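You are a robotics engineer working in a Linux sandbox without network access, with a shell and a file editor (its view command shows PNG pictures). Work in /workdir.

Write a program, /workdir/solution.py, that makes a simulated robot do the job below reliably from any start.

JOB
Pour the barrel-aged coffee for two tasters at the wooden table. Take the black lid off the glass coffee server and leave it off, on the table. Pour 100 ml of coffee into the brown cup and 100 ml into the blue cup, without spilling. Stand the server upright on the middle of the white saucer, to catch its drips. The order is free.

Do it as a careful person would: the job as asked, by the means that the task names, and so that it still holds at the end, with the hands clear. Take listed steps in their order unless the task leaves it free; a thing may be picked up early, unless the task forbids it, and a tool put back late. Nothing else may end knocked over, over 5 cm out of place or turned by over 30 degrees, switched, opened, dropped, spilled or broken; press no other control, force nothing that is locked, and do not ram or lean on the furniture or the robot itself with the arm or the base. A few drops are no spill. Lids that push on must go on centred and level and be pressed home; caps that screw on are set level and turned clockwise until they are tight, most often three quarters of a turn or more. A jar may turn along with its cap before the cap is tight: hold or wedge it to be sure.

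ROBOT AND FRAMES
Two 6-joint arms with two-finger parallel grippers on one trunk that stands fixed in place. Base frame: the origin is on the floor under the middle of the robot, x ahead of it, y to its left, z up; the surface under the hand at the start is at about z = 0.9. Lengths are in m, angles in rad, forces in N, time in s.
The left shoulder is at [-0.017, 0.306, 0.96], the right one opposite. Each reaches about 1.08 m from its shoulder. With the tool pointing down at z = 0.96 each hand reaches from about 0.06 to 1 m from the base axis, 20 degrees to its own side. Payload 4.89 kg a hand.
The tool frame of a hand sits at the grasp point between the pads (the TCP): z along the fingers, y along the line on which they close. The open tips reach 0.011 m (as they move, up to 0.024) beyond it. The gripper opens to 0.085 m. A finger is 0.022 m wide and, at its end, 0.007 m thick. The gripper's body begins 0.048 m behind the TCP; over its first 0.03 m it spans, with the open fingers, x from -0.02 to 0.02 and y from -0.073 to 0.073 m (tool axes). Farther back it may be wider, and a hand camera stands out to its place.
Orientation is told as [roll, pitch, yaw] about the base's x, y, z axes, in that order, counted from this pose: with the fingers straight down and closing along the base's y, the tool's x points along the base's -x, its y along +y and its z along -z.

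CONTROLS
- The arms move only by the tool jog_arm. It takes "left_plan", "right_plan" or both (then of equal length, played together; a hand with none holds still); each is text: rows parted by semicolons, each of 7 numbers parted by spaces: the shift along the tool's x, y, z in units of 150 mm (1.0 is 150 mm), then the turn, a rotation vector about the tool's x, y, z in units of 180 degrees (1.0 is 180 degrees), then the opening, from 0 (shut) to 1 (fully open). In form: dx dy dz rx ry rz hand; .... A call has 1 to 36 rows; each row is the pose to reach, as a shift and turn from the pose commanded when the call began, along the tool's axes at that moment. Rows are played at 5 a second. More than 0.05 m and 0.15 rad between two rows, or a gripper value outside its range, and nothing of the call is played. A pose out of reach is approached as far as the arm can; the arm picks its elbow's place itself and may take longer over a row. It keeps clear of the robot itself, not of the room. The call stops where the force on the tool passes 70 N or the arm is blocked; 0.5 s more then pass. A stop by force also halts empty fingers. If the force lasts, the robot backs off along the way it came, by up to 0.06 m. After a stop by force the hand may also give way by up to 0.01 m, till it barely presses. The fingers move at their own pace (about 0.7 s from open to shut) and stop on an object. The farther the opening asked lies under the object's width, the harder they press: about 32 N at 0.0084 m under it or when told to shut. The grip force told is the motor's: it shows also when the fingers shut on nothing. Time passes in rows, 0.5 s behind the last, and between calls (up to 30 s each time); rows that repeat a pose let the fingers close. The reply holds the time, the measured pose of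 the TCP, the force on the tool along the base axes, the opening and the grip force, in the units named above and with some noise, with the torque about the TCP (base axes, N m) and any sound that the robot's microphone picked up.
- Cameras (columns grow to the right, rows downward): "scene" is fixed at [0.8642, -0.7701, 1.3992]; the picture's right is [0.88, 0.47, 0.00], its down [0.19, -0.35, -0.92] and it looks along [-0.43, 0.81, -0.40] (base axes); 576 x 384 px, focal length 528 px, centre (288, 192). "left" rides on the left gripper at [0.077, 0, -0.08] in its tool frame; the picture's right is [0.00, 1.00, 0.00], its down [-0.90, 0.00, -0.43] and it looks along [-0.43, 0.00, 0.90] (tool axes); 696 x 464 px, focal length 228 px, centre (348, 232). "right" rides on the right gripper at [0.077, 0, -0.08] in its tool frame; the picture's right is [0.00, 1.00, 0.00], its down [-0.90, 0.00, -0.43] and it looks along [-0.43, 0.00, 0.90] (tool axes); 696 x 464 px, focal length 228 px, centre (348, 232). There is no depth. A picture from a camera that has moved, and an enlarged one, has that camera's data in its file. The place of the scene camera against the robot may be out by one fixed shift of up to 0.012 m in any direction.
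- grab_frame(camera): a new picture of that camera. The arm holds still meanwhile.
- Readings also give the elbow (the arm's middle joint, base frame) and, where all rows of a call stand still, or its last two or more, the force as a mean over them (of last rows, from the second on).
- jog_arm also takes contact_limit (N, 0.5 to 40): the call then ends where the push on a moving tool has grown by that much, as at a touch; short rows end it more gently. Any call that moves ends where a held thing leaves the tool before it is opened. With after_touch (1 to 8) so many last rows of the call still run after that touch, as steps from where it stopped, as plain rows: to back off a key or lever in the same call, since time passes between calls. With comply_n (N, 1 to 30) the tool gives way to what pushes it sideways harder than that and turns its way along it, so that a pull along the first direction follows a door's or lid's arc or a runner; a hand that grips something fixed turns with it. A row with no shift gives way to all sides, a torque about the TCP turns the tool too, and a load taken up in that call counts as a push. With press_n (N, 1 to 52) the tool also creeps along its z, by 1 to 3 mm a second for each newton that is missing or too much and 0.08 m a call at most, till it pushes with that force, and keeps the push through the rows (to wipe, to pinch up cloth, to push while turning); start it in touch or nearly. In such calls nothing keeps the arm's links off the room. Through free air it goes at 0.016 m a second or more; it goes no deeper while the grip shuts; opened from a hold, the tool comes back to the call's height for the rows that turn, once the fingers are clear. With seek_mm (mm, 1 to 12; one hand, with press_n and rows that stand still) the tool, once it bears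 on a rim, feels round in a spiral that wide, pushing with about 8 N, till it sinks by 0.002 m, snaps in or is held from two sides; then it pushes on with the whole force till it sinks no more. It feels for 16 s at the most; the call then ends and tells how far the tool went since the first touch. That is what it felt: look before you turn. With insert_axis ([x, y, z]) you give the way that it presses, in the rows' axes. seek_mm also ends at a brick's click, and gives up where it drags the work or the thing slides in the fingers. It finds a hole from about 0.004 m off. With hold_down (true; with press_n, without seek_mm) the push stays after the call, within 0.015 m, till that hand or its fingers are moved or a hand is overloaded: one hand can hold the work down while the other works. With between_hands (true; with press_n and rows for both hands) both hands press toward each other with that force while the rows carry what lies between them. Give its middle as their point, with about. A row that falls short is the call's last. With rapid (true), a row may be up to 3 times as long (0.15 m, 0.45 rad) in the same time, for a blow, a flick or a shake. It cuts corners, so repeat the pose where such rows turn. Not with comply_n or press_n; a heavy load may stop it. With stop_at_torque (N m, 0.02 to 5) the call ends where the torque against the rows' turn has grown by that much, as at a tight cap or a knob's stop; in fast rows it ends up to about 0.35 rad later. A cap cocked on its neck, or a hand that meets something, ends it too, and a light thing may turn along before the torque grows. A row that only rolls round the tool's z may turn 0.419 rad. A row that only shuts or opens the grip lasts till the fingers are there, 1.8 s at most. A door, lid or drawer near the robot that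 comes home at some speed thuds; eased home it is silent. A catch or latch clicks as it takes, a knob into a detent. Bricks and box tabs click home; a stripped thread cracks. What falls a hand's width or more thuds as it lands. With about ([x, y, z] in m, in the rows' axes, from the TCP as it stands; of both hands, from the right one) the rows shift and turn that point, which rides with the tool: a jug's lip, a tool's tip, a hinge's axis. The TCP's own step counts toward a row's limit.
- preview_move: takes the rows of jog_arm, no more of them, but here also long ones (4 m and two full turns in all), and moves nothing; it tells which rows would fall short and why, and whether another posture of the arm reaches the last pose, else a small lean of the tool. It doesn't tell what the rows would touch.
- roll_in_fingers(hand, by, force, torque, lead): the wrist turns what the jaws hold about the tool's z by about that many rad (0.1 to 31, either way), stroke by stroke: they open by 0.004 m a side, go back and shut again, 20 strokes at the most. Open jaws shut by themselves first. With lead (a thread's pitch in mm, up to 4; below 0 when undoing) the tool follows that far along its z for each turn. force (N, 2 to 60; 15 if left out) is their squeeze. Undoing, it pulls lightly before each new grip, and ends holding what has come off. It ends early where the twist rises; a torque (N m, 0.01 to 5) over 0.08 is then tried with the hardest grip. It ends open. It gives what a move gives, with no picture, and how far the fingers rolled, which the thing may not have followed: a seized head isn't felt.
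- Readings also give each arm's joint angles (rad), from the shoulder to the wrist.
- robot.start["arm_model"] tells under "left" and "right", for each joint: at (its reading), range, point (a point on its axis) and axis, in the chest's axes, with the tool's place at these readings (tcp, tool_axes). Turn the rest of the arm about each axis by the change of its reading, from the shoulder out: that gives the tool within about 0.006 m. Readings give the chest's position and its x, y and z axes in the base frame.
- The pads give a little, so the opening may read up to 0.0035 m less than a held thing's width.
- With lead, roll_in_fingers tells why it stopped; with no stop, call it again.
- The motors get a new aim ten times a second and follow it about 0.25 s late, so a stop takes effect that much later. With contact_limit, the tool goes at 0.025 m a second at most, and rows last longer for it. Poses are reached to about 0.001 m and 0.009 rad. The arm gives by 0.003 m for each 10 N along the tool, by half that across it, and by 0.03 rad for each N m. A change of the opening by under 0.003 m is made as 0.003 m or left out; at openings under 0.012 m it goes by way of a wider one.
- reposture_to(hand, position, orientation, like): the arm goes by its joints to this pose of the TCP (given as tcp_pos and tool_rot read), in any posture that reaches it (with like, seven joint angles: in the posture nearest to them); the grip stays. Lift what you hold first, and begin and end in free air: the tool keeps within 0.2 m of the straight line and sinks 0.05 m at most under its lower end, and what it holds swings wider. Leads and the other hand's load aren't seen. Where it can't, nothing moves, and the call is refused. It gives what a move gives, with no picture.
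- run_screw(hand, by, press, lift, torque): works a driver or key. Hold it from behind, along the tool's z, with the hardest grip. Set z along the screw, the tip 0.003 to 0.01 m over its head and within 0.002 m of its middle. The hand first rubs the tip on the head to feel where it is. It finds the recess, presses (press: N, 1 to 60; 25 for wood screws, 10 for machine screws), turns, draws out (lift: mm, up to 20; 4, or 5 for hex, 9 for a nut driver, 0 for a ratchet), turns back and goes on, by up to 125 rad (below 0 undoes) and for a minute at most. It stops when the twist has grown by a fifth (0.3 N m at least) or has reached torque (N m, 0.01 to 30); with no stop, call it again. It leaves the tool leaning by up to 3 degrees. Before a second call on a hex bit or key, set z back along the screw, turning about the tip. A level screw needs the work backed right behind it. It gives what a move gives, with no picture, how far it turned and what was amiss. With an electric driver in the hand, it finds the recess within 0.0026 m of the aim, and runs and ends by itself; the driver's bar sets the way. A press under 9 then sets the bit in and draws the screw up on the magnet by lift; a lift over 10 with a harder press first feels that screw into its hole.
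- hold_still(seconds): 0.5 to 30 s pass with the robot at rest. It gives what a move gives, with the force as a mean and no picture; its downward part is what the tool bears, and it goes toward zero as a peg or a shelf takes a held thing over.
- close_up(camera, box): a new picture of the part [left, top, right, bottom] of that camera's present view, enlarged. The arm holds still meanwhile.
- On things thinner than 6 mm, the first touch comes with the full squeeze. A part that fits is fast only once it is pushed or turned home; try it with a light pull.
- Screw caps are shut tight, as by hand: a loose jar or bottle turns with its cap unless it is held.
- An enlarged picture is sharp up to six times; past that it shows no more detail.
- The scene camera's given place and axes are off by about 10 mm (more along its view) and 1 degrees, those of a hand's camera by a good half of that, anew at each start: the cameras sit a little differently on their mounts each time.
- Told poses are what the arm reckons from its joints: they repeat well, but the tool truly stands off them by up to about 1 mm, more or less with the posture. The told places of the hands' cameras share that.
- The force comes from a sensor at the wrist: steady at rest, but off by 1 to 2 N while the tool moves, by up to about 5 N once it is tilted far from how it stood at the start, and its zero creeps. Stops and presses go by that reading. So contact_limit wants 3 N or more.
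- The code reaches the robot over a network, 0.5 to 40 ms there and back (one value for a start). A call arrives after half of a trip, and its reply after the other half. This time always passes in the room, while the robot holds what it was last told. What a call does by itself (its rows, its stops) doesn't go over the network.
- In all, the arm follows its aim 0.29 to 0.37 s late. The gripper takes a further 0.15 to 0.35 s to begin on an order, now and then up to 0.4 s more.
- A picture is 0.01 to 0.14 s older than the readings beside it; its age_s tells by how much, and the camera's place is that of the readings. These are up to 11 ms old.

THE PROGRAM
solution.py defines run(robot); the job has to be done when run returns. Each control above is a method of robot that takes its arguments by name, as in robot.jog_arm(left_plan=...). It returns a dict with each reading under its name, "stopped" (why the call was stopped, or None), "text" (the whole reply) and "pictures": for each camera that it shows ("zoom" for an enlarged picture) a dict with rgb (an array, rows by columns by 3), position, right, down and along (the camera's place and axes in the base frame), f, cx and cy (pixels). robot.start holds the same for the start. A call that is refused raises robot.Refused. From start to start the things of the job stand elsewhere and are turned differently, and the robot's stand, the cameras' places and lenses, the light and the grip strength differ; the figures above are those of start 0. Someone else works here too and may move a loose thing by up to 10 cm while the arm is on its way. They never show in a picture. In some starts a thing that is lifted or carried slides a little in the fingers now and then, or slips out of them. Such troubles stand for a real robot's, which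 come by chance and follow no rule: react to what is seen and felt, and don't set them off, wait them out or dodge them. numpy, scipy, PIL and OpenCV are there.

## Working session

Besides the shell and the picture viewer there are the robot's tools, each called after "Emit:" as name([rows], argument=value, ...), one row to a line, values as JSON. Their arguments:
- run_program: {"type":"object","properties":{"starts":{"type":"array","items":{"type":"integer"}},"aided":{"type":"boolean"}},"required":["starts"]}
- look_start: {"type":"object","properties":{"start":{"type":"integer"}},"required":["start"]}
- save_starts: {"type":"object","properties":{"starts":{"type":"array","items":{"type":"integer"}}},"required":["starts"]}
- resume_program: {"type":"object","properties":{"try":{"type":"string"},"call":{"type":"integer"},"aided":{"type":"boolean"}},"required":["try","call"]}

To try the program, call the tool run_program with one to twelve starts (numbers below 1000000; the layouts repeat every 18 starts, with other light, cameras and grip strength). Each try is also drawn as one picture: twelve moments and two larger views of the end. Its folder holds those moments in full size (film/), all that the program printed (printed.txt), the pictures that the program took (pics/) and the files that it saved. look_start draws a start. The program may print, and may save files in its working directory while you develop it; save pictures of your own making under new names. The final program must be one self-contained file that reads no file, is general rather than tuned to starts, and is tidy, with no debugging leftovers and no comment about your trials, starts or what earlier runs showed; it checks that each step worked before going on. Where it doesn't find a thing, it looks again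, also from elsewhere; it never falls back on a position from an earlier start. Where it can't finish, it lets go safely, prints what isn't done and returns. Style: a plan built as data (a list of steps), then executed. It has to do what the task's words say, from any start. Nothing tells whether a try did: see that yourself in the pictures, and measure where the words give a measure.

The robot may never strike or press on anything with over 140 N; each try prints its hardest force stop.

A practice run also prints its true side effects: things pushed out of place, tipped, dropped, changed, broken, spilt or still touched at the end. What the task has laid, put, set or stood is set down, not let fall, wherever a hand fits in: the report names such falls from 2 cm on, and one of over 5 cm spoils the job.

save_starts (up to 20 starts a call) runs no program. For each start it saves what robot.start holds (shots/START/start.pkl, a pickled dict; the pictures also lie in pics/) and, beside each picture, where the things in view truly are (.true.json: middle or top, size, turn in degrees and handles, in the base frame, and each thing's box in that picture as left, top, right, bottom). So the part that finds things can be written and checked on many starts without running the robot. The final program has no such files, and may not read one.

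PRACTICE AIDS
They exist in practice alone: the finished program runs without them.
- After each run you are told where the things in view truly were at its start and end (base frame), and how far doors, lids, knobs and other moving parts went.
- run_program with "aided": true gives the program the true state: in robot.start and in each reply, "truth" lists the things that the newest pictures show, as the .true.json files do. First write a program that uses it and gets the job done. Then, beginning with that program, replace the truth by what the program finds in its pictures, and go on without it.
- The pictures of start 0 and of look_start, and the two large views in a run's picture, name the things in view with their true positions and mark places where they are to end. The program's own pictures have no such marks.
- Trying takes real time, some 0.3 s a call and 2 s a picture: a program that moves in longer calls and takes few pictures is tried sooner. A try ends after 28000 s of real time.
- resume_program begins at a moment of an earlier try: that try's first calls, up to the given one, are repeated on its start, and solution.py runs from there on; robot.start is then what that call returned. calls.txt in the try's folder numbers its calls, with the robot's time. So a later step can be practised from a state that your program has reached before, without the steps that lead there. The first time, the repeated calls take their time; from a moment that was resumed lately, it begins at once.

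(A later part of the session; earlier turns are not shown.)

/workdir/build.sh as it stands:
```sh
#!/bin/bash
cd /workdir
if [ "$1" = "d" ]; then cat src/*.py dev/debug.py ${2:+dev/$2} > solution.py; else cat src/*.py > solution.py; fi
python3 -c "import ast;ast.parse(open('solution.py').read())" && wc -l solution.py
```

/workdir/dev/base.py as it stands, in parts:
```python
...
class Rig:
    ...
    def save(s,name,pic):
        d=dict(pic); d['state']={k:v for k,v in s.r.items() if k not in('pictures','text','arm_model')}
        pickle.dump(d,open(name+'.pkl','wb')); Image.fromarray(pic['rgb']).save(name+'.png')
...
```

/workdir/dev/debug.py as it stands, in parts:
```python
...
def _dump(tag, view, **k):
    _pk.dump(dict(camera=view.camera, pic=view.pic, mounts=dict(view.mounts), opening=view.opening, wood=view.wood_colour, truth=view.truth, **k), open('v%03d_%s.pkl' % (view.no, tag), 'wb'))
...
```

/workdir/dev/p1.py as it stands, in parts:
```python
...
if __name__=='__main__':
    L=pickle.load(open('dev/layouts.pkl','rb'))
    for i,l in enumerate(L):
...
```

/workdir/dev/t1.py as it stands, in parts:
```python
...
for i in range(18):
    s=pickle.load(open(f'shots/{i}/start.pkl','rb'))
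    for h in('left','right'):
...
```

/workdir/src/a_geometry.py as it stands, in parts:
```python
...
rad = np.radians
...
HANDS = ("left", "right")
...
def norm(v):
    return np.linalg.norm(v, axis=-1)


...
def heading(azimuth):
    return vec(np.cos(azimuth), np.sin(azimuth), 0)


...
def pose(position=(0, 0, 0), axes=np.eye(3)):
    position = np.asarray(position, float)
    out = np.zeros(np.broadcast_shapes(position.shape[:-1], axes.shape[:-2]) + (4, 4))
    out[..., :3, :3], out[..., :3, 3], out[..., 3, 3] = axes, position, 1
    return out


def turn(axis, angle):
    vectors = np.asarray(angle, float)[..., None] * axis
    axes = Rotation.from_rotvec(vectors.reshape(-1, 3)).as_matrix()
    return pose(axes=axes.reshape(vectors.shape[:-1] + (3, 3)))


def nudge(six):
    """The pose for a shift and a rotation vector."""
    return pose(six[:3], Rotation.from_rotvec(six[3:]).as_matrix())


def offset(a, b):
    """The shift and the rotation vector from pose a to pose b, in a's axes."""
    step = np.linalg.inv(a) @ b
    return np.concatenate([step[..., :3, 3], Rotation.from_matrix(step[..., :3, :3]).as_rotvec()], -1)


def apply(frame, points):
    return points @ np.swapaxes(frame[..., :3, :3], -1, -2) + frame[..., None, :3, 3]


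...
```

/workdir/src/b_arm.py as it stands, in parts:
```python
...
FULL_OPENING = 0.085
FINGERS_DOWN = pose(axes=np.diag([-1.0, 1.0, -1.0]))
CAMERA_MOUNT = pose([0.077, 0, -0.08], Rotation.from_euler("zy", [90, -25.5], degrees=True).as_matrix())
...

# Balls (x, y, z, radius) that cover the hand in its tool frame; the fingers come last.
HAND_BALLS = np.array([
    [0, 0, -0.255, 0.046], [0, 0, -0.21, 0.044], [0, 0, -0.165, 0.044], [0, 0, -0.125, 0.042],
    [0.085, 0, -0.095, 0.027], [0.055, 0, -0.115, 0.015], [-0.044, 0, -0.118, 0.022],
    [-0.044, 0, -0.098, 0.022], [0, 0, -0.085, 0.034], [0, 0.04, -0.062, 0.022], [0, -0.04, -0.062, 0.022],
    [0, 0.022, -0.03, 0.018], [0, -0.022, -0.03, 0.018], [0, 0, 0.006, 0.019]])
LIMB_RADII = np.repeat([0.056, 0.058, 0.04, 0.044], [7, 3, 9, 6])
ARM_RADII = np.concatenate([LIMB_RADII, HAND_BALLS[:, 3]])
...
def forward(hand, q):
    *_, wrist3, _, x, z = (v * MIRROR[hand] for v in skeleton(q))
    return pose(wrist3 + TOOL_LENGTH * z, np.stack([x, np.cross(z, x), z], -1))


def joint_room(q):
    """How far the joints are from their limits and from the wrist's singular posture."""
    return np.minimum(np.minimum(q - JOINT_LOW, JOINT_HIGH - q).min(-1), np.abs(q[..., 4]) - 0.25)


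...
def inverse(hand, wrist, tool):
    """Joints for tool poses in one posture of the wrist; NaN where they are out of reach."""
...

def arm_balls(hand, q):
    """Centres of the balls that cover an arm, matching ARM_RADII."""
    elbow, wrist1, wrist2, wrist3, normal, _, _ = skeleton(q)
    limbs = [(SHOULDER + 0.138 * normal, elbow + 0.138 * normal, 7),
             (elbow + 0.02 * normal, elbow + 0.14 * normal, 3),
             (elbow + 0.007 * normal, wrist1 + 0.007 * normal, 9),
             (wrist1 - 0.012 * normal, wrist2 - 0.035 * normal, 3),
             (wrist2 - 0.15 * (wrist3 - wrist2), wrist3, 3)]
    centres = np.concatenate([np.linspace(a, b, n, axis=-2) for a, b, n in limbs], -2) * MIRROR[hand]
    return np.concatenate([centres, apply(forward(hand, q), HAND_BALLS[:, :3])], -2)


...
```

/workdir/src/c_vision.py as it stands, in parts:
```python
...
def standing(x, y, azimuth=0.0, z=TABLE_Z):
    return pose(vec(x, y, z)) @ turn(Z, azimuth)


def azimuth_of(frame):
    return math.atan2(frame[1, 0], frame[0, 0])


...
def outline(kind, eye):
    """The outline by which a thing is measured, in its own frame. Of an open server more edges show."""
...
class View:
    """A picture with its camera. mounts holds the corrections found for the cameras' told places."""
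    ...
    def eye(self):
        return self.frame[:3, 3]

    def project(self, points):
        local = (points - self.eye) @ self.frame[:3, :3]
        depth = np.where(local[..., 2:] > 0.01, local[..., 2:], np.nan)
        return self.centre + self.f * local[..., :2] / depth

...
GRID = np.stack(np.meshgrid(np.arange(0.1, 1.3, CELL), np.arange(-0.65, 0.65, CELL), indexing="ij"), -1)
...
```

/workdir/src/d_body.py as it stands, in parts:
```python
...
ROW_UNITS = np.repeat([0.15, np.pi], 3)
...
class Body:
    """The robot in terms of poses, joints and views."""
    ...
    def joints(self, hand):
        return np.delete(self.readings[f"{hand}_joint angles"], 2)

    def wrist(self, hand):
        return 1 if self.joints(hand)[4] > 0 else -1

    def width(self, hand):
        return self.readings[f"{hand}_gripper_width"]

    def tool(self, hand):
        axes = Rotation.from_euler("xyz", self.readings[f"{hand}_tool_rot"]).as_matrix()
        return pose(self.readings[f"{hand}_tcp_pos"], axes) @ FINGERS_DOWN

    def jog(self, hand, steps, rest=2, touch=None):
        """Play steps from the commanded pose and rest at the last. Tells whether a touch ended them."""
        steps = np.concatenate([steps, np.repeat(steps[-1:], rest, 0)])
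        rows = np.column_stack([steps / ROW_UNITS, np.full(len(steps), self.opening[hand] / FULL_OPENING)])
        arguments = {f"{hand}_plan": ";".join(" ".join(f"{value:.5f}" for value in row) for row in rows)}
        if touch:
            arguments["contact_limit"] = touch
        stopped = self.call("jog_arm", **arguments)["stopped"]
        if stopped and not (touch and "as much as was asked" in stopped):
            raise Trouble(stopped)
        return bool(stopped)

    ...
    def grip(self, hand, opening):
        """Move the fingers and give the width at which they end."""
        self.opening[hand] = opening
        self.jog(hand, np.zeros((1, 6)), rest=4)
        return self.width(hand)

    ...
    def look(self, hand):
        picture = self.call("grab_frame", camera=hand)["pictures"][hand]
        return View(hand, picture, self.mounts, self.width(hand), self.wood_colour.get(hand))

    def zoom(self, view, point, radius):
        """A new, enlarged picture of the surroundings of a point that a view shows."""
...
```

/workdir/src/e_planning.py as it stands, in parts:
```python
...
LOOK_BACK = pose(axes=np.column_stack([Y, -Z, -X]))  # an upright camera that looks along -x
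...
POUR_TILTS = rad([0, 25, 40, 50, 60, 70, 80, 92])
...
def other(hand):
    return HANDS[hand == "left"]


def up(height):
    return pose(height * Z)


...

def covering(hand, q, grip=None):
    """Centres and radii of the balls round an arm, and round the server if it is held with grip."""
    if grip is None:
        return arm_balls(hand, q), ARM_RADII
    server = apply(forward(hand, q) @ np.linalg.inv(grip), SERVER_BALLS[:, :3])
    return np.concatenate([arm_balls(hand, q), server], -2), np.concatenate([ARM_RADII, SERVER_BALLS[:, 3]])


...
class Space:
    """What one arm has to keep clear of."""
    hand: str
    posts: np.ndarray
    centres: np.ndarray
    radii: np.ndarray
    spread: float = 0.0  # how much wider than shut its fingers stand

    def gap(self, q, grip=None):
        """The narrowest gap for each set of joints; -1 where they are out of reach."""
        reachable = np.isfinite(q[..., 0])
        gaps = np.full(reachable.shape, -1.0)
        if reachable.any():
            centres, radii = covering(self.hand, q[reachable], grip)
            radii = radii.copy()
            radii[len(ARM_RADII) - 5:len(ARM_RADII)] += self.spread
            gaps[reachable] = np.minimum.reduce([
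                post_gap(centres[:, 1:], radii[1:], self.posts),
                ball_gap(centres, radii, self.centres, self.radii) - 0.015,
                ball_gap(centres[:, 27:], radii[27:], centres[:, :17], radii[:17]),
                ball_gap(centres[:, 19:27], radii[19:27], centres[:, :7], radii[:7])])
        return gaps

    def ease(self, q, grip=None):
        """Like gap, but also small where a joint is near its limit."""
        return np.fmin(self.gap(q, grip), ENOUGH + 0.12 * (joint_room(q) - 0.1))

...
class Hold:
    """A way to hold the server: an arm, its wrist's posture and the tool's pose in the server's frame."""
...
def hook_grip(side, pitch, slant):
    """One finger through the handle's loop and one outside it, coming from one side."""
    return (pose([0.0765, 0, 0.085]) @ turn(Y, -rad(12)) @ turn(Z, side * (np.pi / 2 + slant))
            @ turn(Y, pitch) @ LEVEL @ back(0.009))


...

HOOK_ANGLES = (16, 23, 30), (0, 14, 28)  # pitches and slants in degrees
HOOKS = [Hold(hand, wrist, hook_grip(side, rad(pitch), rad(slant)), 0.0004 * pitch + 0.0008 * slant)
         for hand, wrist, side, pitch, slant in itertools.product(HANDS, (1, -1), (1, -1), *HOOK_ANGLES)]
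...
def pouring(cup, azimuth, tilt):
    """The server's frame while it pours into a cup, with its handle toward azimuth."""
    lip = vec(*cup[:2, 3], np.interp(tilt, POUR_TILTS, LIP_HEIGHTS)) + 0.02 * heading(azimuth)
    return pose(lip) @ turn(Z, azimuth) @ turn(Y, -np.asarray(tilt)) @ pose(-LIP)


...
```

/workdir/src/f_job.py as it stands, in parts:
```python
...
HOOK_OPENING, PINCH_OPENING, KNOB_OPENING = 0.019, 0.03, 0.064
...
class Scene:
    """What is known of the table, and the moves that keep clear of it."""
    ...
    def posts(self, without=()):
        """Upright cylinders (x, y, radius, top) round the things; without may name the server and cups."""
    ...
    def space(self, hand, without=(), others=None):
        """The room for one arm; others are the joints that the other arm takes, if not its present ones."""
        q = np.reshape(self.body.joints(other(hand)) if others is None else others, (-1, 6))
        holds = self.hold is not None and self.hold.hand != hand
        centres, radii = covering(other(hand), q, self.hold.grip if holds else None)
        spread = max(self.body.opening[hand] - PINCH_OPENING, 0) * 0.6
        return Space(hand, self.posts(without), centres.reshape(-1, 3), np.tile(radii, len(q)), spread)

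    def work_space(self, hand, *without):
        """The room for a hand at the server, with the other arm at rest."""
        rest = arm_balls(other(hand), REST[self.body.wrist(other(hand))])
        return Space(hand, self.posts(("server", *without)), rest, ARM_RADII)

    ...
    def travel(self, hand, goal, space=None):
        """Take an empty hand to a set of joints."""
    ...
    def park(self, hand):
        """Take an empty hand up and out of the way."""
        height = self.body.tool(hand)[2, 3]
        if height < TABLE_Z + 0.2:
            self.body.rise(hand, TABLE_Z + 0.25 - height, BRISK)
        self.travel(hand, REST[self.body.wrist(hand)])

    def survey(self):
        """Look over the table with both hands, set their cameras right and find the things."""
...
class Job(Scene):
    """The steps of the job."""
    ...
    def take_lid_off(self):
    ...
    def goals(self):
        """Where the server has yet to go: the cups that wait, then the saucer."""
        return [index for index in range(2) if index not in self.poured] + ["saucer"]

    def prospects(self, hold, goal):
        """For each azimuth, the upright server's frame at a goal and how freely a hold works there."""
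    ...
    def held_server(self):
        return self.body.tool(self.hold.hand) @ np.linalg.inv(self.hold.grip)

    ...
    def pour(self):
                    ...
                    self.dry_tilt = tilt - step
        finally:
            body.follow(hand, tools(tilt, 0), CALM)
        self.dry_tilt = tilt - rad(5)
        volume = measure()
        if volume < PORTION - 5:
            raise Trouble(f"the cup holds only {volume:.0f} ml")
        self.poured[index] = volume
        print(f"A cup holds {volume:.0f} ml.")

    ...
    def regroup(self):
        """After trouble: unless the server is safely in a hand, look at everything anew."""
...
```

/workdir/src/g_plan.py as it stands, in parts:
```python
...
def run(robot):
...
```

```bash
cd /workdir && wc -l src/*.py && cat > dev/mock.py <<'EOF'
import sys,pickle,glob,time,traceback
src=''.join(open(f).read() for f in sorted(glob.glob('src/*.py'))); exec(compile(src,'all.py','exec')); open('/tmp/all.py','w').write(src)
import linecache; linecache.cache['all.py']=(len(src),None,src.splitlines(True),'all.py')
np.set_printoptions(precision=2,suppress=True,linewidth=200)
L=pickle.load(open('dev/layouts.pkl','rb'))
class Robot:
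    class Refused(Exception): pass
    def __init__(s,i):
        st=pickle.load(open(f'shots/{i}/start.pkl','rb')); s.q={h:np.delete(st[h+'_joint angles'],2) for h in HANDS}; s.w={h:0.085 for h in HANDS}; s.start=s.read(); s.n=0; s.mingap=1; s.rows=0
    def read(s,stopped=None):
        r={'stopped':stopped}
        for h in HANDS:
            T=forward(h,s.q[h]); r[h+'_tcp_pos']=T[:3,3]; r[h+'_tool_rot']=Rotation.from_matrix((T@FINGERS_DOWN)[:3,:3]).as_euler('xyz'); r[h+'_joint angles']=np.insert(s.q[h],2,0); r[h+'_gripper_width']=s.w[h]
        return r
    def jog_arm(s,left_plan=None,right_plan=None,contact_limit=None,**k):
        h='left' if left_plan else 'right'; rows=np.array([[float(a) for a in r.split()] for r in (left_plan or right_plan).split(';')]); s.n+=1; s.rows+=len(rows)
        assert len(rows)<=36
        T0=forward(h,s.q[h]); P=np.array([T0]+[T0@nudge(r[:6]*ROW_UNITS) for r in rows]); d=offset(P[:-1],P[1:])
        assert norm(d[:,:3]).max()<0.05 and norm(d[:,3:]).max()<0.15
        down=contact_limit and P[-1][2,3]<T0[2,3]-0.005 and norm(P[-1][:2,3]-T0[:2,3])<0.003
        if down: P=np.array([T0,up(0.008)@P[-1]])
        for T in P[1:]:
            q=inverse(h,np.sign(s.q[h][4]),T)
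            if np.isnan(q[0]): s.log.append('UNREACH'); continue
            if np.abs(q-s.q[h]).max()>1.2: s.log.append('JUMP')
            s.q[h]=q
            j=s.job
            if j.cups:
                sp=j.space(h,['server']); sp.spread=0; g=float(sp.gap(q))
                s.mingap=min(s.mingap,g)
        o=rows[-1,6]*0.085; s.w[h]=o if o>0 else (0.045 if s.w[h]>0.04 else 0.011)
        return s.read('as much as was asked' if down else None)
    def reposture_to(s,hand,like,**k): s.q[hand]=np.delete(like,2); return s.read()
class FV:
    def __init__(s,cam,eye): s.camera=cam; s.eye=eye; s.wood_colour=np.ones(3)
Body.look=lambda s,h: FV(h,(s.tool(h)@CAMERA_MOUNT)[:3,3]); Body.zoom=lambda s,v,*a:v
fit_outline=lambda views,kind,frame,*a:(frame,1.0)
def search(views,kind,**k): return [(GRID[k['allowed']].mean(0),1.0)]
def coffee_in(view,cup):
    j=R.job; key=tuple(cup[:2,3]); t=np.degrees(np.arccos(min(1,j.held_server()[2,2]))) if j.hold else 0
    left=min(R.left,np.interp(t,[40,50,60,65,70,75,80,85,90,95],[640,490,330,260,195,140,90,50,20,0])); R.vol[key]=R.vol.get(key,0)+R.left-left; R.left=left; return R.vol[key]
def identify(s,views):
    l=R.l
    if s.server is None: s.server=standing(*l['server'])
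    s.cups=[standing(*c[:2]) for c in l['cups']]; s.saucer=standing(*l['saucer']); B=l['server'][0]>0.7
    s.bare=(GRID[...,0]>0.2)&(GRID[...,0]<1.2)&((GRID[...,1]<0.39)&(GRID[...,1]>-0.65) if B else (GRID[...,1]>-0.39))
    for n,x,y,a,size in l['other']:
        if 'bag' in n: s.bag=np.array([x,y])
        d=GRID-(x,y); s.bare&=~((abs(d@[np.cos(a),np.sin(a)])<size[0]/2)&(abs(d@[-np.sin(a),np.cos(a)])<size[1]/2))
Scene.identify=identify
_init=Job.__init__
def init(s,r): _init(s,r); r.job=s
Job.__init__=init
ID={id(h):n for h,n in zip(HOOKS,itertools.product('LR',(1,-1),(1,-1),*HOOK_ANGLES))}
_rh=Job.reach_handle
def rh(s,hold,*a): R.log.append(ID.get(id(hold),'pinch '+hold.hand)); return _rh(s,hold,*a)
Job.reach_handle=rh
import builtins
def print(*a): R.log.append(' '.join(map(str,a)).replace('A cup holds ',''))
def perturbed(l,rng):
    l=pickle.loads(pickle.dumps(l))
    for _ in range(100):
        k=rng.integers(4); d=heading(rng.uniform(0,7))[:2]*rng.uniform(0.05,0.1)
        P=[np.array(l['server'][:2]),*[np.array(c[:2]) for c in l['cups']],np.array(l['saucer'])]; p=P[k]+d
        O=[np.array(o[1:3]) for o in l['other']]
        if min(norm(p-x) for i,x in enumerate(P+O) if i!=k)>0.16 and 0.27<p[0]<1.06 and -0.32<p[1]<0.32:
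            if k==0: l['server']=(*p,l['server'][2]+rng.uniform(-0.5,0.5))
            elif k==3: l['saucer']=p
            else: l['cups'][k-1]=(*p,0)
            R.log.append(f'moved {k} to {p}'); return l
    return l
for a in sys.argv[1:]:
    n=int(a); i=n%18; R=Robot(i); R.log=[]; R.l=L[i] if n<18 else perturbed(L[i],np.random.default_rng(n)); R.left=300; R.vol={}; t=time.time()
    try: run(R)
    except Exception: traceback.print_exc(limit=-3)
    builtins.print(n,'%.0fs calls %d rows %d gap %.0f'%(time.time()-t,R.n,R.rows,R.mingap*1000),*[x for k,x in enumerate(R.log) if k==0 or x!=R.log[k-1]],flush=True)
EOF
export OMP_NUM_THREADS=1 OPENBLAS_NUM_THREADS=1; python3 dev/mock.py 0 1 2>&1 | cut -c1-600
```

```text
   92 src/a_geometry.py
  100 src/b_arm.py
  336 src/c_vision.py
  112 src/d_body.py
  144 src/e_planning.py
  513 src/f_job.py
   34 src/g_plan.py
 1331 total
0 14s calls 56 rows 924 gap 110 Could not take the lid off and lay it on the table: there is no way to take the lid off. Not done: take the lid off and lay it on the table; pour 100 ml into one cup; pour 100 ml into the other cup; stand the server on the middle of the saucer; take the hands clear.
1 13s calls 56 rows 925 gap 110 Could not take the lid off and lay it on the table: there is no way to take the lid off. Not done: take the lid off and lay it on the table; pour 100 ml into one cup; pour 100 ml into the other cup; stand the server on the middle of the saucer; take the hands clear.
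```

```bash
cd /workdir && python3 - <<'EOF'
def sub(f,*pairs):
    s=open(f).read()
    for a,b in zip(pairs[::2],pairs[1::2]):
        assert a in s,(f,a); s=s.replace(a,b)
    open(f,'w').write(s)
open('dev/ed.py','w').write('''def sub(f,*pairs):
    s=open(f).read()
    for a,b in zip(pairs[::2],pairs[1::2]):
        assert a in s,(f,a); s=s.replace(a,b)
    open(f,'w').write(s)
def cut(f,a,b,new):
    s=open(f).read(); i=s.index(a); j=s.index(b,i); open(f,'w').write(s[:i]+new+s[j:])
''')
sub('src/b_arm.py','''[0, -0.022, -0.03, 0.018], [0, 0, 0.006, 0.019]])
''','''[0, -0.022, -0.03, 0.018], [0, 0, 0.006, 0.019], [0, 0, 0.006, 0.019]])
FINGER_TRAVEL = np.outer([0] * 9 + [0.15, -0.15, 0.4, -0.4, 0.5, -0.5], Y)  # of these balls, for each m of opening
''','def arm_balls(hand, q):','def arm_balls(hand, q, opening):','apply(forward(hand, q), HAND_BALLS[:, :3])]','apply(forward(hand, q), HAND_BALLS[:, :3] + opening * FINGER_TRAVEL)]',
'in its tool frame; the fingers come last.','in its tool frame, with the fingers shut.')
sub('src/e_planning.py','def covering(hand, q, grip=None):','def covering(hand, q, opening, grip=None):','''        return arm_balls(hand, q), ARM_RADII
''','''        return centres, ARM_RADII
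''','''with grip."""
''','''with grip."""
    centres = arm_balls(hand, q, opening)
''','np.concatenate([arm_balls(hand, q), server], -2)','np.concatenate([centres, server], -2)',
'''    spread: float = 0.0  # how much wider than shut its fingers stand
''','''    opening: float = 0.01
''','''covering(self.hand, q[reachable], grip)
            radii = radii.copy()
            radii[len(ARM_RADII) - 5:len(ARM_RADII)] += self.spread
''','''covering(self.hand, q[reachable], self.opening, grip)
''')
sub('src/f_job.py','''covering(other(hand), q, self.hold.grip if holds else None)
        spread = max(self.body.opening[hand] - PINCH_OPENING, 0) * 0.6
        return Space(hand, self.posts(without), centres.reshape(-1, 3), np.tile(radii, len(q)), spread)''','''covering(other(hand), q, self.body.width(other(hand)), self.hold.grip if holds else None)
        return Space(hand, self.posts(without), centres.reshape(-1, 3), np.tile(radii, len(q)), self.body.opening[hand])''',
'REST[self.body.wrist(other(hand))])','REST[self.body.wrist(other(hand))], FULL_OPENING)')
sub('dev/mock.py','sp.spread=0; ','')
EOF
export OMP_NUM_THREADS=1 OPENBLAS_NUM_THREADS=1; (python3 dev/mock.py 0 1 2 3 4 5 6 7 8 > /tmp/m1 2>&1 &  python3 dev/mock.py 9 10 11 12 13 14 15 16 17 > /tmp/m2 2>&1; wait); cat /tmp/m1 /tmp/m2 | cut -c1-500
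```

```text
0 8s calls 63 rows 860 gap -8 ('R', 1, -1, 23, 0) 100 ml. Done.
1 4s calls 65 rows 962 gap -8 ('L', -1, 1, 16, 0) 100 ml. Done.
2 9s calls 82 rows 1095 gap -8 ('R', -1, 1, 16, 0) 100 ml. ('L', 1, 1, 30, 0) Done.
3 13s calls 81 rows 1106 gap -8 ('R', 1, 1, 16, 14) 100 ml. ('L', -1, 1, 16, 0) 100 ml. Done.
4 9s calls 67 rows 922 gap -8 ('R', -1, 1, 23, 0) 100 ml. Done.
5 7s calls 66 rows 929 gap -8 ('L', -1, 1, 16, 0) 100 ml. Done.
6 8s calls 65 rows 945 gap -8 ('R', 1, 1, 23, 0) 100 ml. Done.
7 18s calls 80 rows 1070 gap -8 ('L', -1, -1, 16, 0) 100 ml. ('R', 1, -1, 16, 14) 100 ml. Done.
8 7s calls 65 rows 916 gap -8 ('R', -1, 1, 16, 0) 100 ml. Done.
9 9s calls 65 rows 897 gap -8 ('R', 1, 1, 23, 0) 100 ml. Done.
10 6s calls 65 rows 915 gap -8 ('L', 1, -1, 30, 0) 100 ml. Done.
11 50s calls 294 rows 3032 gap -6 pinch left ('L', 1, 1, 30, 0) ('L', -1, 1, 23, 0) Could not pour 100 ml into one cup: no grip brings the server to where it has to go. ('L', -1, 1, 23, 0) Could not pour 100 ml into one cup: no grip brings the server to where it has to go. ('L', -1, 1, 23, 0) Could not pour 100 ml into one cup: no grip brings the server to where it has to go. ('L', -1, 1, 23, 0) Could not pour 100 ml into one cup: no grip brings the server to where it has to go. ('L', -1, 1, 23,
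12 5s calls 65 rows 895 gap -8 ('R', -1, 1, 16, 0) 100 ml. Done.
13 10s calls 78 rows 1033 gap -8 ('R', 1, -1, 30, 14) 100 ml. ('L', 1, 1, 30, 14) Done.
14 7s calls 64 rows 936 gap -7 ('L', 1, 1, 23, 14) 100 ml. Done.
15 7s calls 67 rows 890 gap -8 ('L', -1, 1, 16, 0) 100 ml. Done.
16 7s calls 65 rows 908 gap -8 ('R', 1, 1, 23, 0) 100 ml. Done.
17 6s calls 68 rows 958 gap -8 ('L', 1, 1, 23, 14) 100 ml. Done.
```

```bash
cd /workdir && cat > dev/p2.py <<'EOF'
import sys
n=int(sys.argv[1]); sys.argv=sys.argv[:1]
exec(open('dev/mock.py').read())
import builtins; print=builtins.print
i=n%18; R=Robot(i); R.log=[]; R.l=L[i] if n<18 else perturbed(L[i],np.random.default_rng(n)); j=Job(R); j.survey(); print(R.l)
for g in j.goals():
    res=[(j.prospects(h,g)[1].max(),ID[id(h)],10*np.argmax(j.prospects(h,g)[1])) for h in HOOKS]; res.sort(key=lambda r:-r[0]); print(g,*['%.0f %s %d|'%(r[0]*1000,r[1],r[2]) for r in res[:6]])
EOF
python3 dev/p2.py 11; python3 dev/p2.py 13; python3 dev/p2.py 7
```

```text
{'cups': [(np.float64(1.012648976575757), np.float64(-0.052456493672563595), np.float64(2.5307274153917776)), (np.float64(1.0427611533848196), np.float64(-0.2135194830601049), np.float64(3.3335788713091694))], 'other': [('kitchen scale', np.float64(0.56), np.float64(0.23), np.float64(-1.5707963267948966), [0.17, 0.22, 0.018]), ('teaspoon', np.float64(0.57), np.float64(-0.23), np.float64(-0.10471975511965978), [0.14, 0.029, 0.014]), ('coffee bag', np.float64(0.892), np.float64(-0.287), np.float64(-1.9024088846738192), [0.107, 0.075, 0.184])], 'server': (np.float64(0.8970226922006942), np.float64(0.15630502865948057), np.float64(-0.48869219055841207)), 'saucer': array([0.4 , 0.02])}
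0 3 ('R', 1, -1, 16, 28) 130| 2 ('L', 1, -1, 16, 14) 70| 1 ('L', 1, 1, 16, 14) 240| -13 ('R', 1, 1, 16, 0) 270| -14 ('R', 1, 1, 30, 28) 290| -14 ('R', 1, -1, 23, 28) 130|
1 -0 ('R', 1, 1, 16, 28) 280| -8 ('R', 1, -1, 16, 28) 130| -8 ('R', 1, -1, 23, 28) 130| -10 ('R', 1, -1, 30, 28) 120| -12 ('R', 1, 1, 23, 28) 290| -14 ('R', 1, 1, 16, 14) 280|
saucer 55 ('L', -1, 1, 30, 28) 200| 55 ('R', 1, 1, 30, 28) 30| 55 ('R', 1, -1, 30, 28) 260| 55 ('R', -1, 1, 30, 28) 290| 55 ('L', -1, -1, 30, 28) 70| 55 ('L', 1, 1, 30, 28) 40|
{'cups': [(np.float64(0.2803156773981108), np.float64(0.055301175091742), np.float64(0.4537856055185254)), (np.float64(0.6319964008207665), np.float64(0.1252441397968874), np.float64(5.3756140961425345))], 'other': [('coffee bag', np.float64(0.542), np.float64(0.331), np.float64(1.239183768915974), [0.107, 0.075, 0.184]), ('teaspoon', np.float64(0.83), np.float64(0.23), np.float64(3.036872898470133), [0.14, 0.029, 0.014]), ('kitchen scale', np.float64(0.84), np.float64(-0.23), np.float64(1.5707963267948966), [0.17, 0.22, 0.018])], 'server': (np.float64(0.5599076128270414), np.float64(-0.24184385835224503), np.float64(-0.19198621771937674)), 'saucer': array([1.06, 0.11])}
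0 29 ('L', 1, -1, 30, 14) 200| 29 ('L', 1, -1, 16, 14) 200| 29 ('L', 1, -1, 23, 14) 200| 29 ('L', 1, -1, 30, 0) 200| 29 ('L', 1, -1, 16, 0) 200| 29 ('L', 1, -1, 23, 0) 200|
1 25 ('L', -1, 1, 16, 28) 230| 25 ('R', -1, 1, 16, 28) 280| 25 ('R', -1, 1, 16, 0) 310| 25 ('L', 1, 1, 16, 28) 240| 25 ('L', -1, 1, 16, 14) 250| 25 ('L', -1, 1, 23, 0) 250|
saucer 20 ('L', 1, 1, 30, 28) 180| 11 ('L', 1, 1, 23, 28) 180| 10 ('L', 1, 1, 30, 14) 190| 5 ('L', 1, 1, 16, 28) 180| 4 ('L', 1, 1, 23, 14) 190| 3 ('R', 1, 1, 16, 28) 260|
{'cups': [(np.float64(1.0303011750917421), np.float64(-0.07231567739811083), np.float64(5.1661745859032155)), (np.float64(0.8009585777605468), np.float64(-0.20164376107407497), np.float64(3.839724354387525))], 'other': [('teaspoon', np.float64(0.57), np.float64(-0.33), np.float64(-0.10471975511965978), [0.14, 0.029, 0.014]), ('kitchen scale', np.float64(0.56), np.float64(0.13), np.float64(-1.5707963267948966), [0.17, 0.22, 0.018]), ('coffee bag', np.float64(0.892), np.float64(-0.462), np.float64(-1.9024088846738192), [0.107, 0.075, 0.184])], 'server': (np.float64(0.7900430253288201), np.float64(0.14509547848424403), np.float64(0.9075712110370517)), 'saucer': array([ 0.39, -0.08])}
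0 19 ('R', 1, -1, 16, 28) 110| 18 ('R', 1, -1, 16, 14) 110| 14 ('R', 1, 1, 16, 14) 270| 12 ('R', 1, 1, 30, 28) 290| 12 ('R', 1, -1, 23, 28) 110| 10 ('R', 1, -1, 23, 14) 110|
1 25 ('L', 1, -1, 16, 14) 40| 25 ('L', 1, -1, 16, 28) 40| 25 ('L', -1, -1, 23, 0) 70| 25 ('R', 1, -1, 16, 14) 100| 25 ('R', 1, -1, 16, 28) 100| 25 ('R', -1, 1, 16, 14) 260|
saucer 55 ('L', -1, 1, 30, 28) 180| 55 ('L', 1, 1, 30, 28) 80| 55 ('L', 1, -1, 30, 28) 330| 55 ('L', -1, -1, 30, 28) 40| 55 ('R', 1, 1, 30, 28) 30| 55 ('R', 1, -1, 30, 28) 330|
```

```bash
cd /workdir && cat > dev/p3.py <<'EOF'
import sys
args=sys.argv[1:]; sys.argv=sys.argv[:1]
exec(open('dev/mock.py').read())
import builtins; print=builtins.print
AZIMUTHS=rad(np.arange(0,360,5))
for n,g in((11,0),(11,1),(7,0),(13,'saucer')):
    R=Robot(n); R.log=[]; R.l=L[n]; j=Job(R); j.survey()
    for slant in(28,40,50):
        res=[]
        for p in itertools.product(HANDS,(1,-1),(1,-1),(0,8,16,23,30)):
            h=Hold(p[0],p[1],hook_grip(p[2],rad(p[3]),rad(slant))); e=j.prospects(h,g)[1]; res.append((e.max(),p,np.argmax(e),h))
        res.sort(key=lambda r:-r[0]); print(n,g,slant,*['%.0f %s %d|'%(r[0]*1000,r[1],r[2]*5) for r in res[:4]])
        if g!='saucer' and slant==28:
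            e,p,k,h=res[0]; q=h.joints(pouring(j.cups[g],AZIMUTHS[k],POUR_TILTS)); print('     gap',j.work_space(h.hand,g).gap(q,h.grip)*1000,'room',joint_room(q),q[:,2])
EOF
python3 dev/p3.py
```

```text
11 0 28 15 ('left', 1, -1, 0) 75| 15 ('right', 1, -1, 8) 120| 12 ('right', 1, -1, 0) 115| 10 ('left', 1, 1, 8) 230|
     gap [24.61 48.92 38.13 26.44 24.56 31.03 45.36 60.51] room [0.16 0.45 0.49 0.5  0.48 0.44 0.36 0.22] [0.41 0.55 0.59 0.6  0.58 0.54 0.46 0.32]
11 0 40 25 ('right', 1, -1, 8) 120| 25 ('right', 1, -1, 16) 120| 18 ('right', 1, -1, 23) 120| 16 ('right', 1, -1, 0) 120|
11 0 50 -1000 ('left', 1, 1, 0) 0| -1000 ('left', 1, 1, 8) 0| -1000 ('left', 1, 1, 16) 0| -1000 ('left', 1, 1, 23) 0|
11 1 28 7 ('right', 1, 1, 8) 285| 3 ('right', 1, 1, 0) 280| 3 ('right', 1, 1, 16) 285| -2 ('right', 1, -1, 0) 135|
     gap [23.68 36.59 38.13 26.44 20.37 11.11  6.7   8.03] room [0.22 0.26 0.3  0.34 0.38 0.42 0.47 0.54] [0.45 0.58 0.66 0.72 0.76 0.79 0.8  0.81]
11 1 40 15 ('right', 1, 1, 8) 280| 13 ('right', 1, 1, 16) 280| 12 ('right', 1, 1, 23) 280| 10 ('right', 1, 1, 0) 275|
11 1 50 16 ('right', 1, 1, 0) 270| 12 ('right', 1, 1, 8) 275| -10 ('right', 1, -1, 0) 125| -10 ('right', 1, -1, 8) 115|
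7 0 28 25 ('right', 1, -1, 16) 115| 20 ('right', 1, -1, 8) 115| 17 ('right', 1, 1, 8) 265| 12 ('right', 1, 1, 30) 290|
     gap [74.   57.42 38.13 26.44 24.56 31.03 45.36 26.91] room [0.26 0.5  0.54 0.57 0.58 0.57 0.54 0.47] [0.56 0.6  0.64 0.67 0.68 0.67 0.64 0.57]
7 0 40 25 ('right', 1, -1, 8) 120| 15 ('right', 1, -1, 0) 120| 13 ('right', 1, -1, 16) 120| 4 ('right', 1, -1, 23) 115|
7 0 50 -1000 ('left', 1, 1, 0) 0| -1000 ('left', 1, 1, 8) 0| -1000 ('left', 1, 1, 16) 0| -1000 ('left', 1, 1, 23) 0|
13 saucer 28 22 ('left', -1, -1, 0) 105| 21 ('left', -1, 1, 0) 205| 20 ('left', 1, 1, 30) 180| 18 ('left', 1, 1, 23) 175|
13 saucer 40 28 ('left', -1, -1, 0) 115| 28 ('left', -1, 1, 0) 200| 27 ('left', 1, 1, 30) 170| 26 ('left', -1, -1, 8) 120|
13 saucer 50 33 ('left', -1, -1, 8) 130| 32 ('left', 1, 1, 30) 160| 31 ('left', -1, 1, 0) 190| 31 ('left', -1, -1, 0) 125|
```

```bash
cd /workdir && python3 - <<'EOF'
import sys; sys.path.insert(0,'dev')
from ed import *
sub('src/e_planning.py','(16, 23, 30), (0, 14, 28)','(8, 16, 23, 30), (0, 14, 28, 40)','rad(slant)), 0.0004 * pitch + 0.0008 * slant)','rad(slant)), 0.0005 * (abs(pitch - 16) + slant))')
EOF
./build.sh d; export OMP_NUM_THREADS=1 OPENBLAS_NUM_THREADS=1; python3 dev/mock.py 11 | cut -c1-500
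```

```text
1402 solution.py
11 28s calls 108 rows 1445 gap -6 pinch left ('R', -1, -1, 8, 0) 100 ml. ('R', 1, 1, 16, 40) 100 ml. Done.
```

Emit:
run_program(starts=[12], aided=true)

```text
start 12: the program ran to its end; ended at 370 s after 149 calls; force stops 0; side effects: none; picture: runs/012_start12/film.png
truly, at the start (base frame, m): coffee server middle [0.52, -0.073, 0.96], turned 132.0 degrees; coffee cup middle [0.308, 0.008, 0.929], turned -172.0 degrees; coffee cup middle [0.688, 0.127, 0.929], turned 90.0 degrees; saucer middle [0.857, -0.049, 0.91], turned -1.0 degrees; coffee bag middle [0.508, 0.217, 0.992], turned 71.0 degrees; server lid middle [0.513, -0.065, 1.017], turned 133.0 degrees
truly, at the end (base frame, m): coffee server middle [0.52, -0.073, 0.96], turned 132.0 degrees; coffee cup middle [0.308, 0.008, 0.929], turned -172.0 degrees; coffee cup middle [0.688, 0.127, 0.929], turned 90.0 degrees; saucer middle [0.857, -0.049, 0.91], turned -1.0 degrees; coffee bag middle [0.508, 0.217, 0.992], turned 71.0 degrees
truly, parts that move: kitchen scale tare button slides from 0 (shut) to 2 (open) mm: -0 at the start, -0 to -0 on the way, -0 at the end
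Could not pour 100 ml into one cup: the server is not where it was.
Could not pour 100 ml into one cup: the server is not where it was.
Could not pour 100 ml into one cup: the server is not where it was.
Could not pour 100 ml into one cup: the server is not where it was.
Could not pour 100 ml into one cup: the server is not where it was.
Not done: pour 100 ml into one cup; pour 100 ml into the other cup; stand the server on the middle of the saucer; take the hands clear.
```

```bash
cd /workdir && head -48 runs/012_start12/log.txt | cut -c1-230; ls runs/012_start12 | head -30 | tr '\n' ' '
cat > dev/show.py <<'EOF'
import sys,pickle,glob
src=''.join(open(f).read() for f in sorted(glob.glob('src/[abcde]_*.py'))); exec(src)
from PIL import Image, ImageDraw
np.set_printoptions(precision=2,suppress=True,linewidth=200)
def load(f):
    d=pickle.load(open(f,'rb')); v=View(d['camera'],d['pic'],d['mounts'],d['opening'],d['wood']); return v,d
def draw(v,kind,frames,S=2,crop=None):
    im=Image.fromarray((255*(v.rgb/255)**0.75).astype(np.uint8)).resize((696*S,464*S),Image.BICUBIC); D=ImageDraw.Draw(im)
    for fr,col in zip(frames,['cyan','magenta','yellow']):
        own,_=outline(kind,apply(np.linalg.inv(fr),v.eye[None])[0]); U=v.project(apply(fr,own))*S
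        for u in U:
            if np.isfinite(u).all(): D.ellipse([u[0]-1,u[1]-1,u[0]+1,u[1]+1],fill=col)
    if crop:
        c=np.nanmedian(U,0); w=max(np.nanpercentile(np.abs(U-c),97)*1.3,100); im=im.crop([c[0]-w*1.2,c[1]-w*0.8,c[0]+w*1.2,c[1]+w*0.8])
    return im
def sheet(ims,cols=2,w=780):
    h=w*2//3; M=Image.new('RGB',(w*cols,h*((len(ims)+cols-1)//cols)))
    for j,im in enumerate(ims): M.paste(im.resize((w,h),Image.LANCZOS),((j%cols)*w,(j//cols)*h))
    M.save('dev/o.png')
if __name__=='__main__':
    ims=[]
    for f in sys.argv[1:]:
        v,d=load(f); im=draw(v,d['kind'],[d['before'],d['after']],3,True) if 'after' in d else Image.fromarray(v.rgb.astype(np.uint8)); ims.append(im)
    sheet(ims,2 if len(ims)<5 else 3,780 if len(ims)<5 else 560)
EOF
python3 dev/show.py $(ls runs/012_start12/v*.pkl | head -4)
```

```text
[24 54s] > identify
[24 54s] search cup [([0.688, 0.138], 0.82), ([0.296, 0.006], 0.73)]
[24 54s] search saucer [([0.856, -0.05], 0.78)]
[24 54s] mounts 3 {'left': array([  0.651,   2.944,   1.687,  -0.119, -12.515,  -6.843]), 'right': array([-0.011,  4.948, -0.67 , -4.252, 13.199,  0.418])}
[24 54s] search server [([0.516, -0.066], 0.63), ([0.8, -0.194], 0.54), ([0.888, -0.174], 0.29), ([0.512, 0.206], 0.27)]
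[24 54s] fit server 10 0.5136 -0.0645 0.9000 az -48.5 tilt 0.0 share 0.48 moved [-2.654 -0.905  0.   ] [0.  0.  1.5] T(0.5124 -0.0646 0.9000 az -48 tilt 0)
[24 54s] search cup [([0.688, 0.138], 0.77)]
[24 54s] fit cup 10 0.6879 0.1394 0.9000 az 0.0 tilt 0.0 share 0.96 moved [-0.104  1.362  0.   ] [0. 0. 0.] T(0.2951 0.0062 0.9000 az 8 tilt 0) T(0.6880 0.1400 0.9000 az -90 tilt 0)
[24 54s] search cup [([0.296, 0.006], 0.71)]
[24 54s] fit cup 10 0.2954 0.0055 0.9000 az 0.0 tilt 0.0 share 0.94 moved [-0.585 -0.491  0.   ] [0. 0. 0.] T(0.2951 0.0062 0.9000 az 8 tilt 0) T(0.6880 0.1400 0.9000 az -90 tilt 0)
[24 54s] search saucer [([0.856, -0.05], 0.74)]
[24 54s] fit saucer 10 0.8564 -0.0487 0.9000 az 0.0 tilt 0.0 share 0.94 moved [0.39  1.347 0.   ] [0. 0. 0.] T(0.8570 -0.0490 0.9000 az 179 tilt 0)
[26 65s] fit server 1 0.5119 -0.0645 0.9000 az -45.3 tilt 0.0 share 0.50 moved [-1.223 -1.245  0.   ] [0.  0.  3.2] T(0.5124 -0.0646 0.9000 az -48 tilt 0)
[28 68s] STOP stopped in row 5 (right hand): the force on the tool changed by as much as was asked; the commanded  {'right': ([0.5116, -0.0642, 1.0353], [-0.2, 0.4, 2.0], 0.0645)}
[30 71s] grip right 0 -> 0.0456 [0.5116, -0.0646, 1.04] [0.0, -2.6, 3.0]
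[30 71s] > lay_lid_down right 0.5116 -0.0646 1.0400 az -160.0 tilt 179.9
[31 76s] HEARD pop
[32 78s] STOP stopped in row 6 (right hand): the force on the tool changed by as much as was asked; the commanded  {'right': ([0.4599, -0.2178, 0.9332], [-0.4, 0.4, 1.2], 0.0456)}
[33 80s] grip right 0.064 -> 0.0636 [0.4599, -0.2178, 0.9333] [-0.2, 0.0, 0.7]
[35 82s] search lid [([0.46, -0.218], 0.48)]
[35 82s] > pick_up_server
[35 82s] > reach_handle ('right', -1, (1, 16, 0)) 0.019 open server
[39 93s] fit open server 1 0.5166 -0.0593 0.9000 az 0.6 tilt 0.0 share 0.17 moved [-0.364  7.002  0.   ] [ 0.   0.  45.9] T(0.5124 -0.0646 0.9000 az -48 tilt 0)
[39 93s] ! reach_handle: the server is not where it was
[39 93s] ! pick_up_server: the server is not where it was
[65 154s] > identify
[65 154s] search server [([0.512, -0.066], 0.66), ([0.78, -0.194], 0.61), ([0.872, -0.19], 0.37), ([0.492, 0.214], 0.31)]
[65 154s] fit server 10 0.5123 -0.0636 0.9000 az -48.1 tilt 0.0 share 0.46 moved [-1.547  1.845  0.   ] [ 0.   0.  -2.1] T(0.5124 -0.0646 0.9000 az -48 tilt 0)
[65 154s] search cup [([0.688, 0.138], 0.76)]
[65 154s] fit cup 10 0.6877 0.1394 0.9000 az 0.0 tilt 0.0 share 0.96 moved [-0.31  1.44  0.  ] [0. 0. 0.] T(0.2951 0.0062 0.9000 az 8 tilt 0) T(0.6880 0.1400 0.9000 az -90 tilt 0)
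[65 154s] search cup [([0.296, 0.006], 0.7)]
[65 154s] fit cup 10 0.2953 0.0054 0.9000 az 0.0 tilt 0.0 share 0.99 moved [-0.691 -0.575  0.   ] [0. 0. 0.] T(0.2951 0.0062 0.9000 az 8 tilt 0) T(0.6880 0.1400 0.9000 az -90 tilt 0)
[65 154s] search saucer [([0.856, -0.05], 0.75)]
[65 154s] fit saucer 10 0.8562 -0.0488 0.9000 az 0.0 tilt 0.0 share 0.99 moved [0.151 1.172 0.   ] [0. 0. 0.] T(0.8570 -0.0490 0.9000 az 179 tilt 0)
[65 154s] > pick_up_server
[65 154s] > reach_handle ('right', -1, (1, 16, 0)) 0.019 open server
[69 170s] fit open server 1 0.5165 -0.0595 0.9000 az -1.8 tilt 0.0 share 0.17 moved [-0.168  5.912  0.   ] [ 0.   0.  46.2] T(0.5124 -0.0646 0.9000 az -48 tilt 0)
[69 170s] ! reach_handle: the server is not where it was
[69 170s] ! pick_up_server: the server is not where it was
[95 229s] > identify
[95 229s] search server [([0.512, -0.066], 0.61), ([0.804, -0.202], 0.5), ([0.492, 0.21], 0.3), ([0.892, -0.182], 0.25)]
[95 229s] fit server 10 0.5135 -0.0642 0.9000 az -49.3 tilt 0.0 share 0.55 moved [-0.312  2.334  0.   ] [ 0.   0.  -1.3] T(0.5124 -0.0646 0.9000 az -48 tilt 0)
[95 229s] search cup [([0.688, 0.138], 0.77)]
[95 229s] fit cup 10 0.6878 0.1394 0.9000 az 0.0 tilt 0.0 share 1.00 moved [-0.183  1.403  0.   ] [0. 0. 0.] T(0.2951 0.0062 0.9000 az 8 tilt 0) T(0.6880 0.1400 0.9000 az -90 tilt 0)
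[95 229s] search cup [([0.296, 0.006], 0.7)]
[95 229s] fit cup 10 0.2954 0.0054 0.9000 az 0.0 tilt 0.0 share 0.99 moved [-0.593 -0.62   0.   ] [0. 0. 0.] T(0.2951 0.0062 0.9000 az 8 tilt 0) T(0.6880 0.1400 0.9000 az -90 tilt 0)
[95 229s] search saucer [([0.856, -0.05], 0.72)]
[95 229s] fit saucer 10 0.8562 -0.0487 0.9000 az 0.0 tilt 0.0 share 0.96 moved [0.223 1.252 0.   ] [0. 0. 0.] T(0.8570 -0.0490 0.9000 az 179 tilt 0)
calls.txt film film.png log.txt pics printed.txt solution.py survey1.pkl survey2.pkl survey3.pkl survey4.pkl survey5.pkl v026_server.pkl v035_searchlid.pkl v039_openserver.pkl v069_openserver.pkl v099_openserver.pkl v117_openserver.pkl v147_openserver.pkl 
```

View /workdir/dev/o.png

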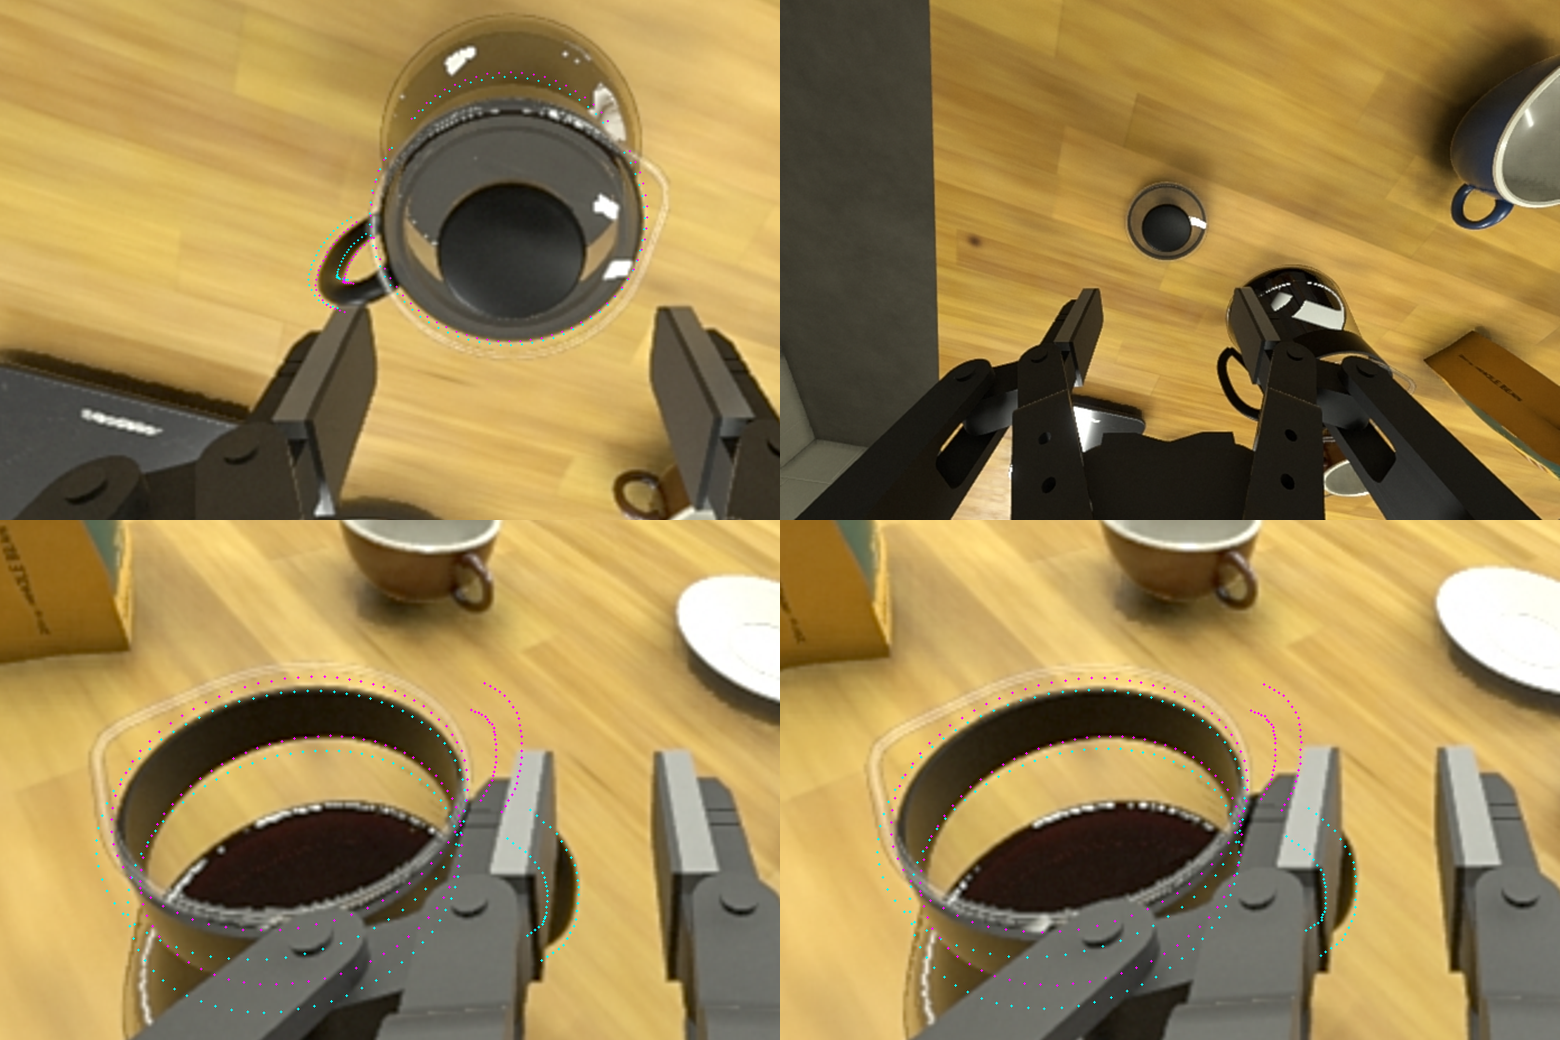

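```bash
cd /workdir && cat > dev/y1.py <<'EOF'

def run(robot):
    job=Job(robot); job.regroup(); job.take_lid_off(); b=job.body
    for h in HANDS: job.park(h)
    P=job.server[:3,3]+0.08*Z; az0=azimuth_of(job.server)
    for h in HANDS:
        b.opening[h]=FULL_OPENING
        for da,el in((90,15),(-90,15),(90,45),(-90,45),(0,50),(180,50),(45,75),(-135,30),(130,30)):
            cams=pose(P)@turn(Z,az0+rad(da))@turn(Y,-rad(el))@pose(0.26*X)@LOOK_BACK@turn(Z,rad([0,90,180,270]))
            q=inverse(h,1,cams@np.linalg.inv(CAMERA_MOUNT)); e=job.space(h).ease(q)
            if e.max()<0.02: continue
            try: job.travel(h,q[np.argmax(e)])
            except NoWay: continue
            v=b.look(h); z=b.zoom(v,P,0.085); _dump('probe%d_%d'%(da,el),z,kind='open server',before=job.server,after=job.server)
        job.park(h)
EOF
./build.sh d y1.py
```

```text
1417 solution.py
```

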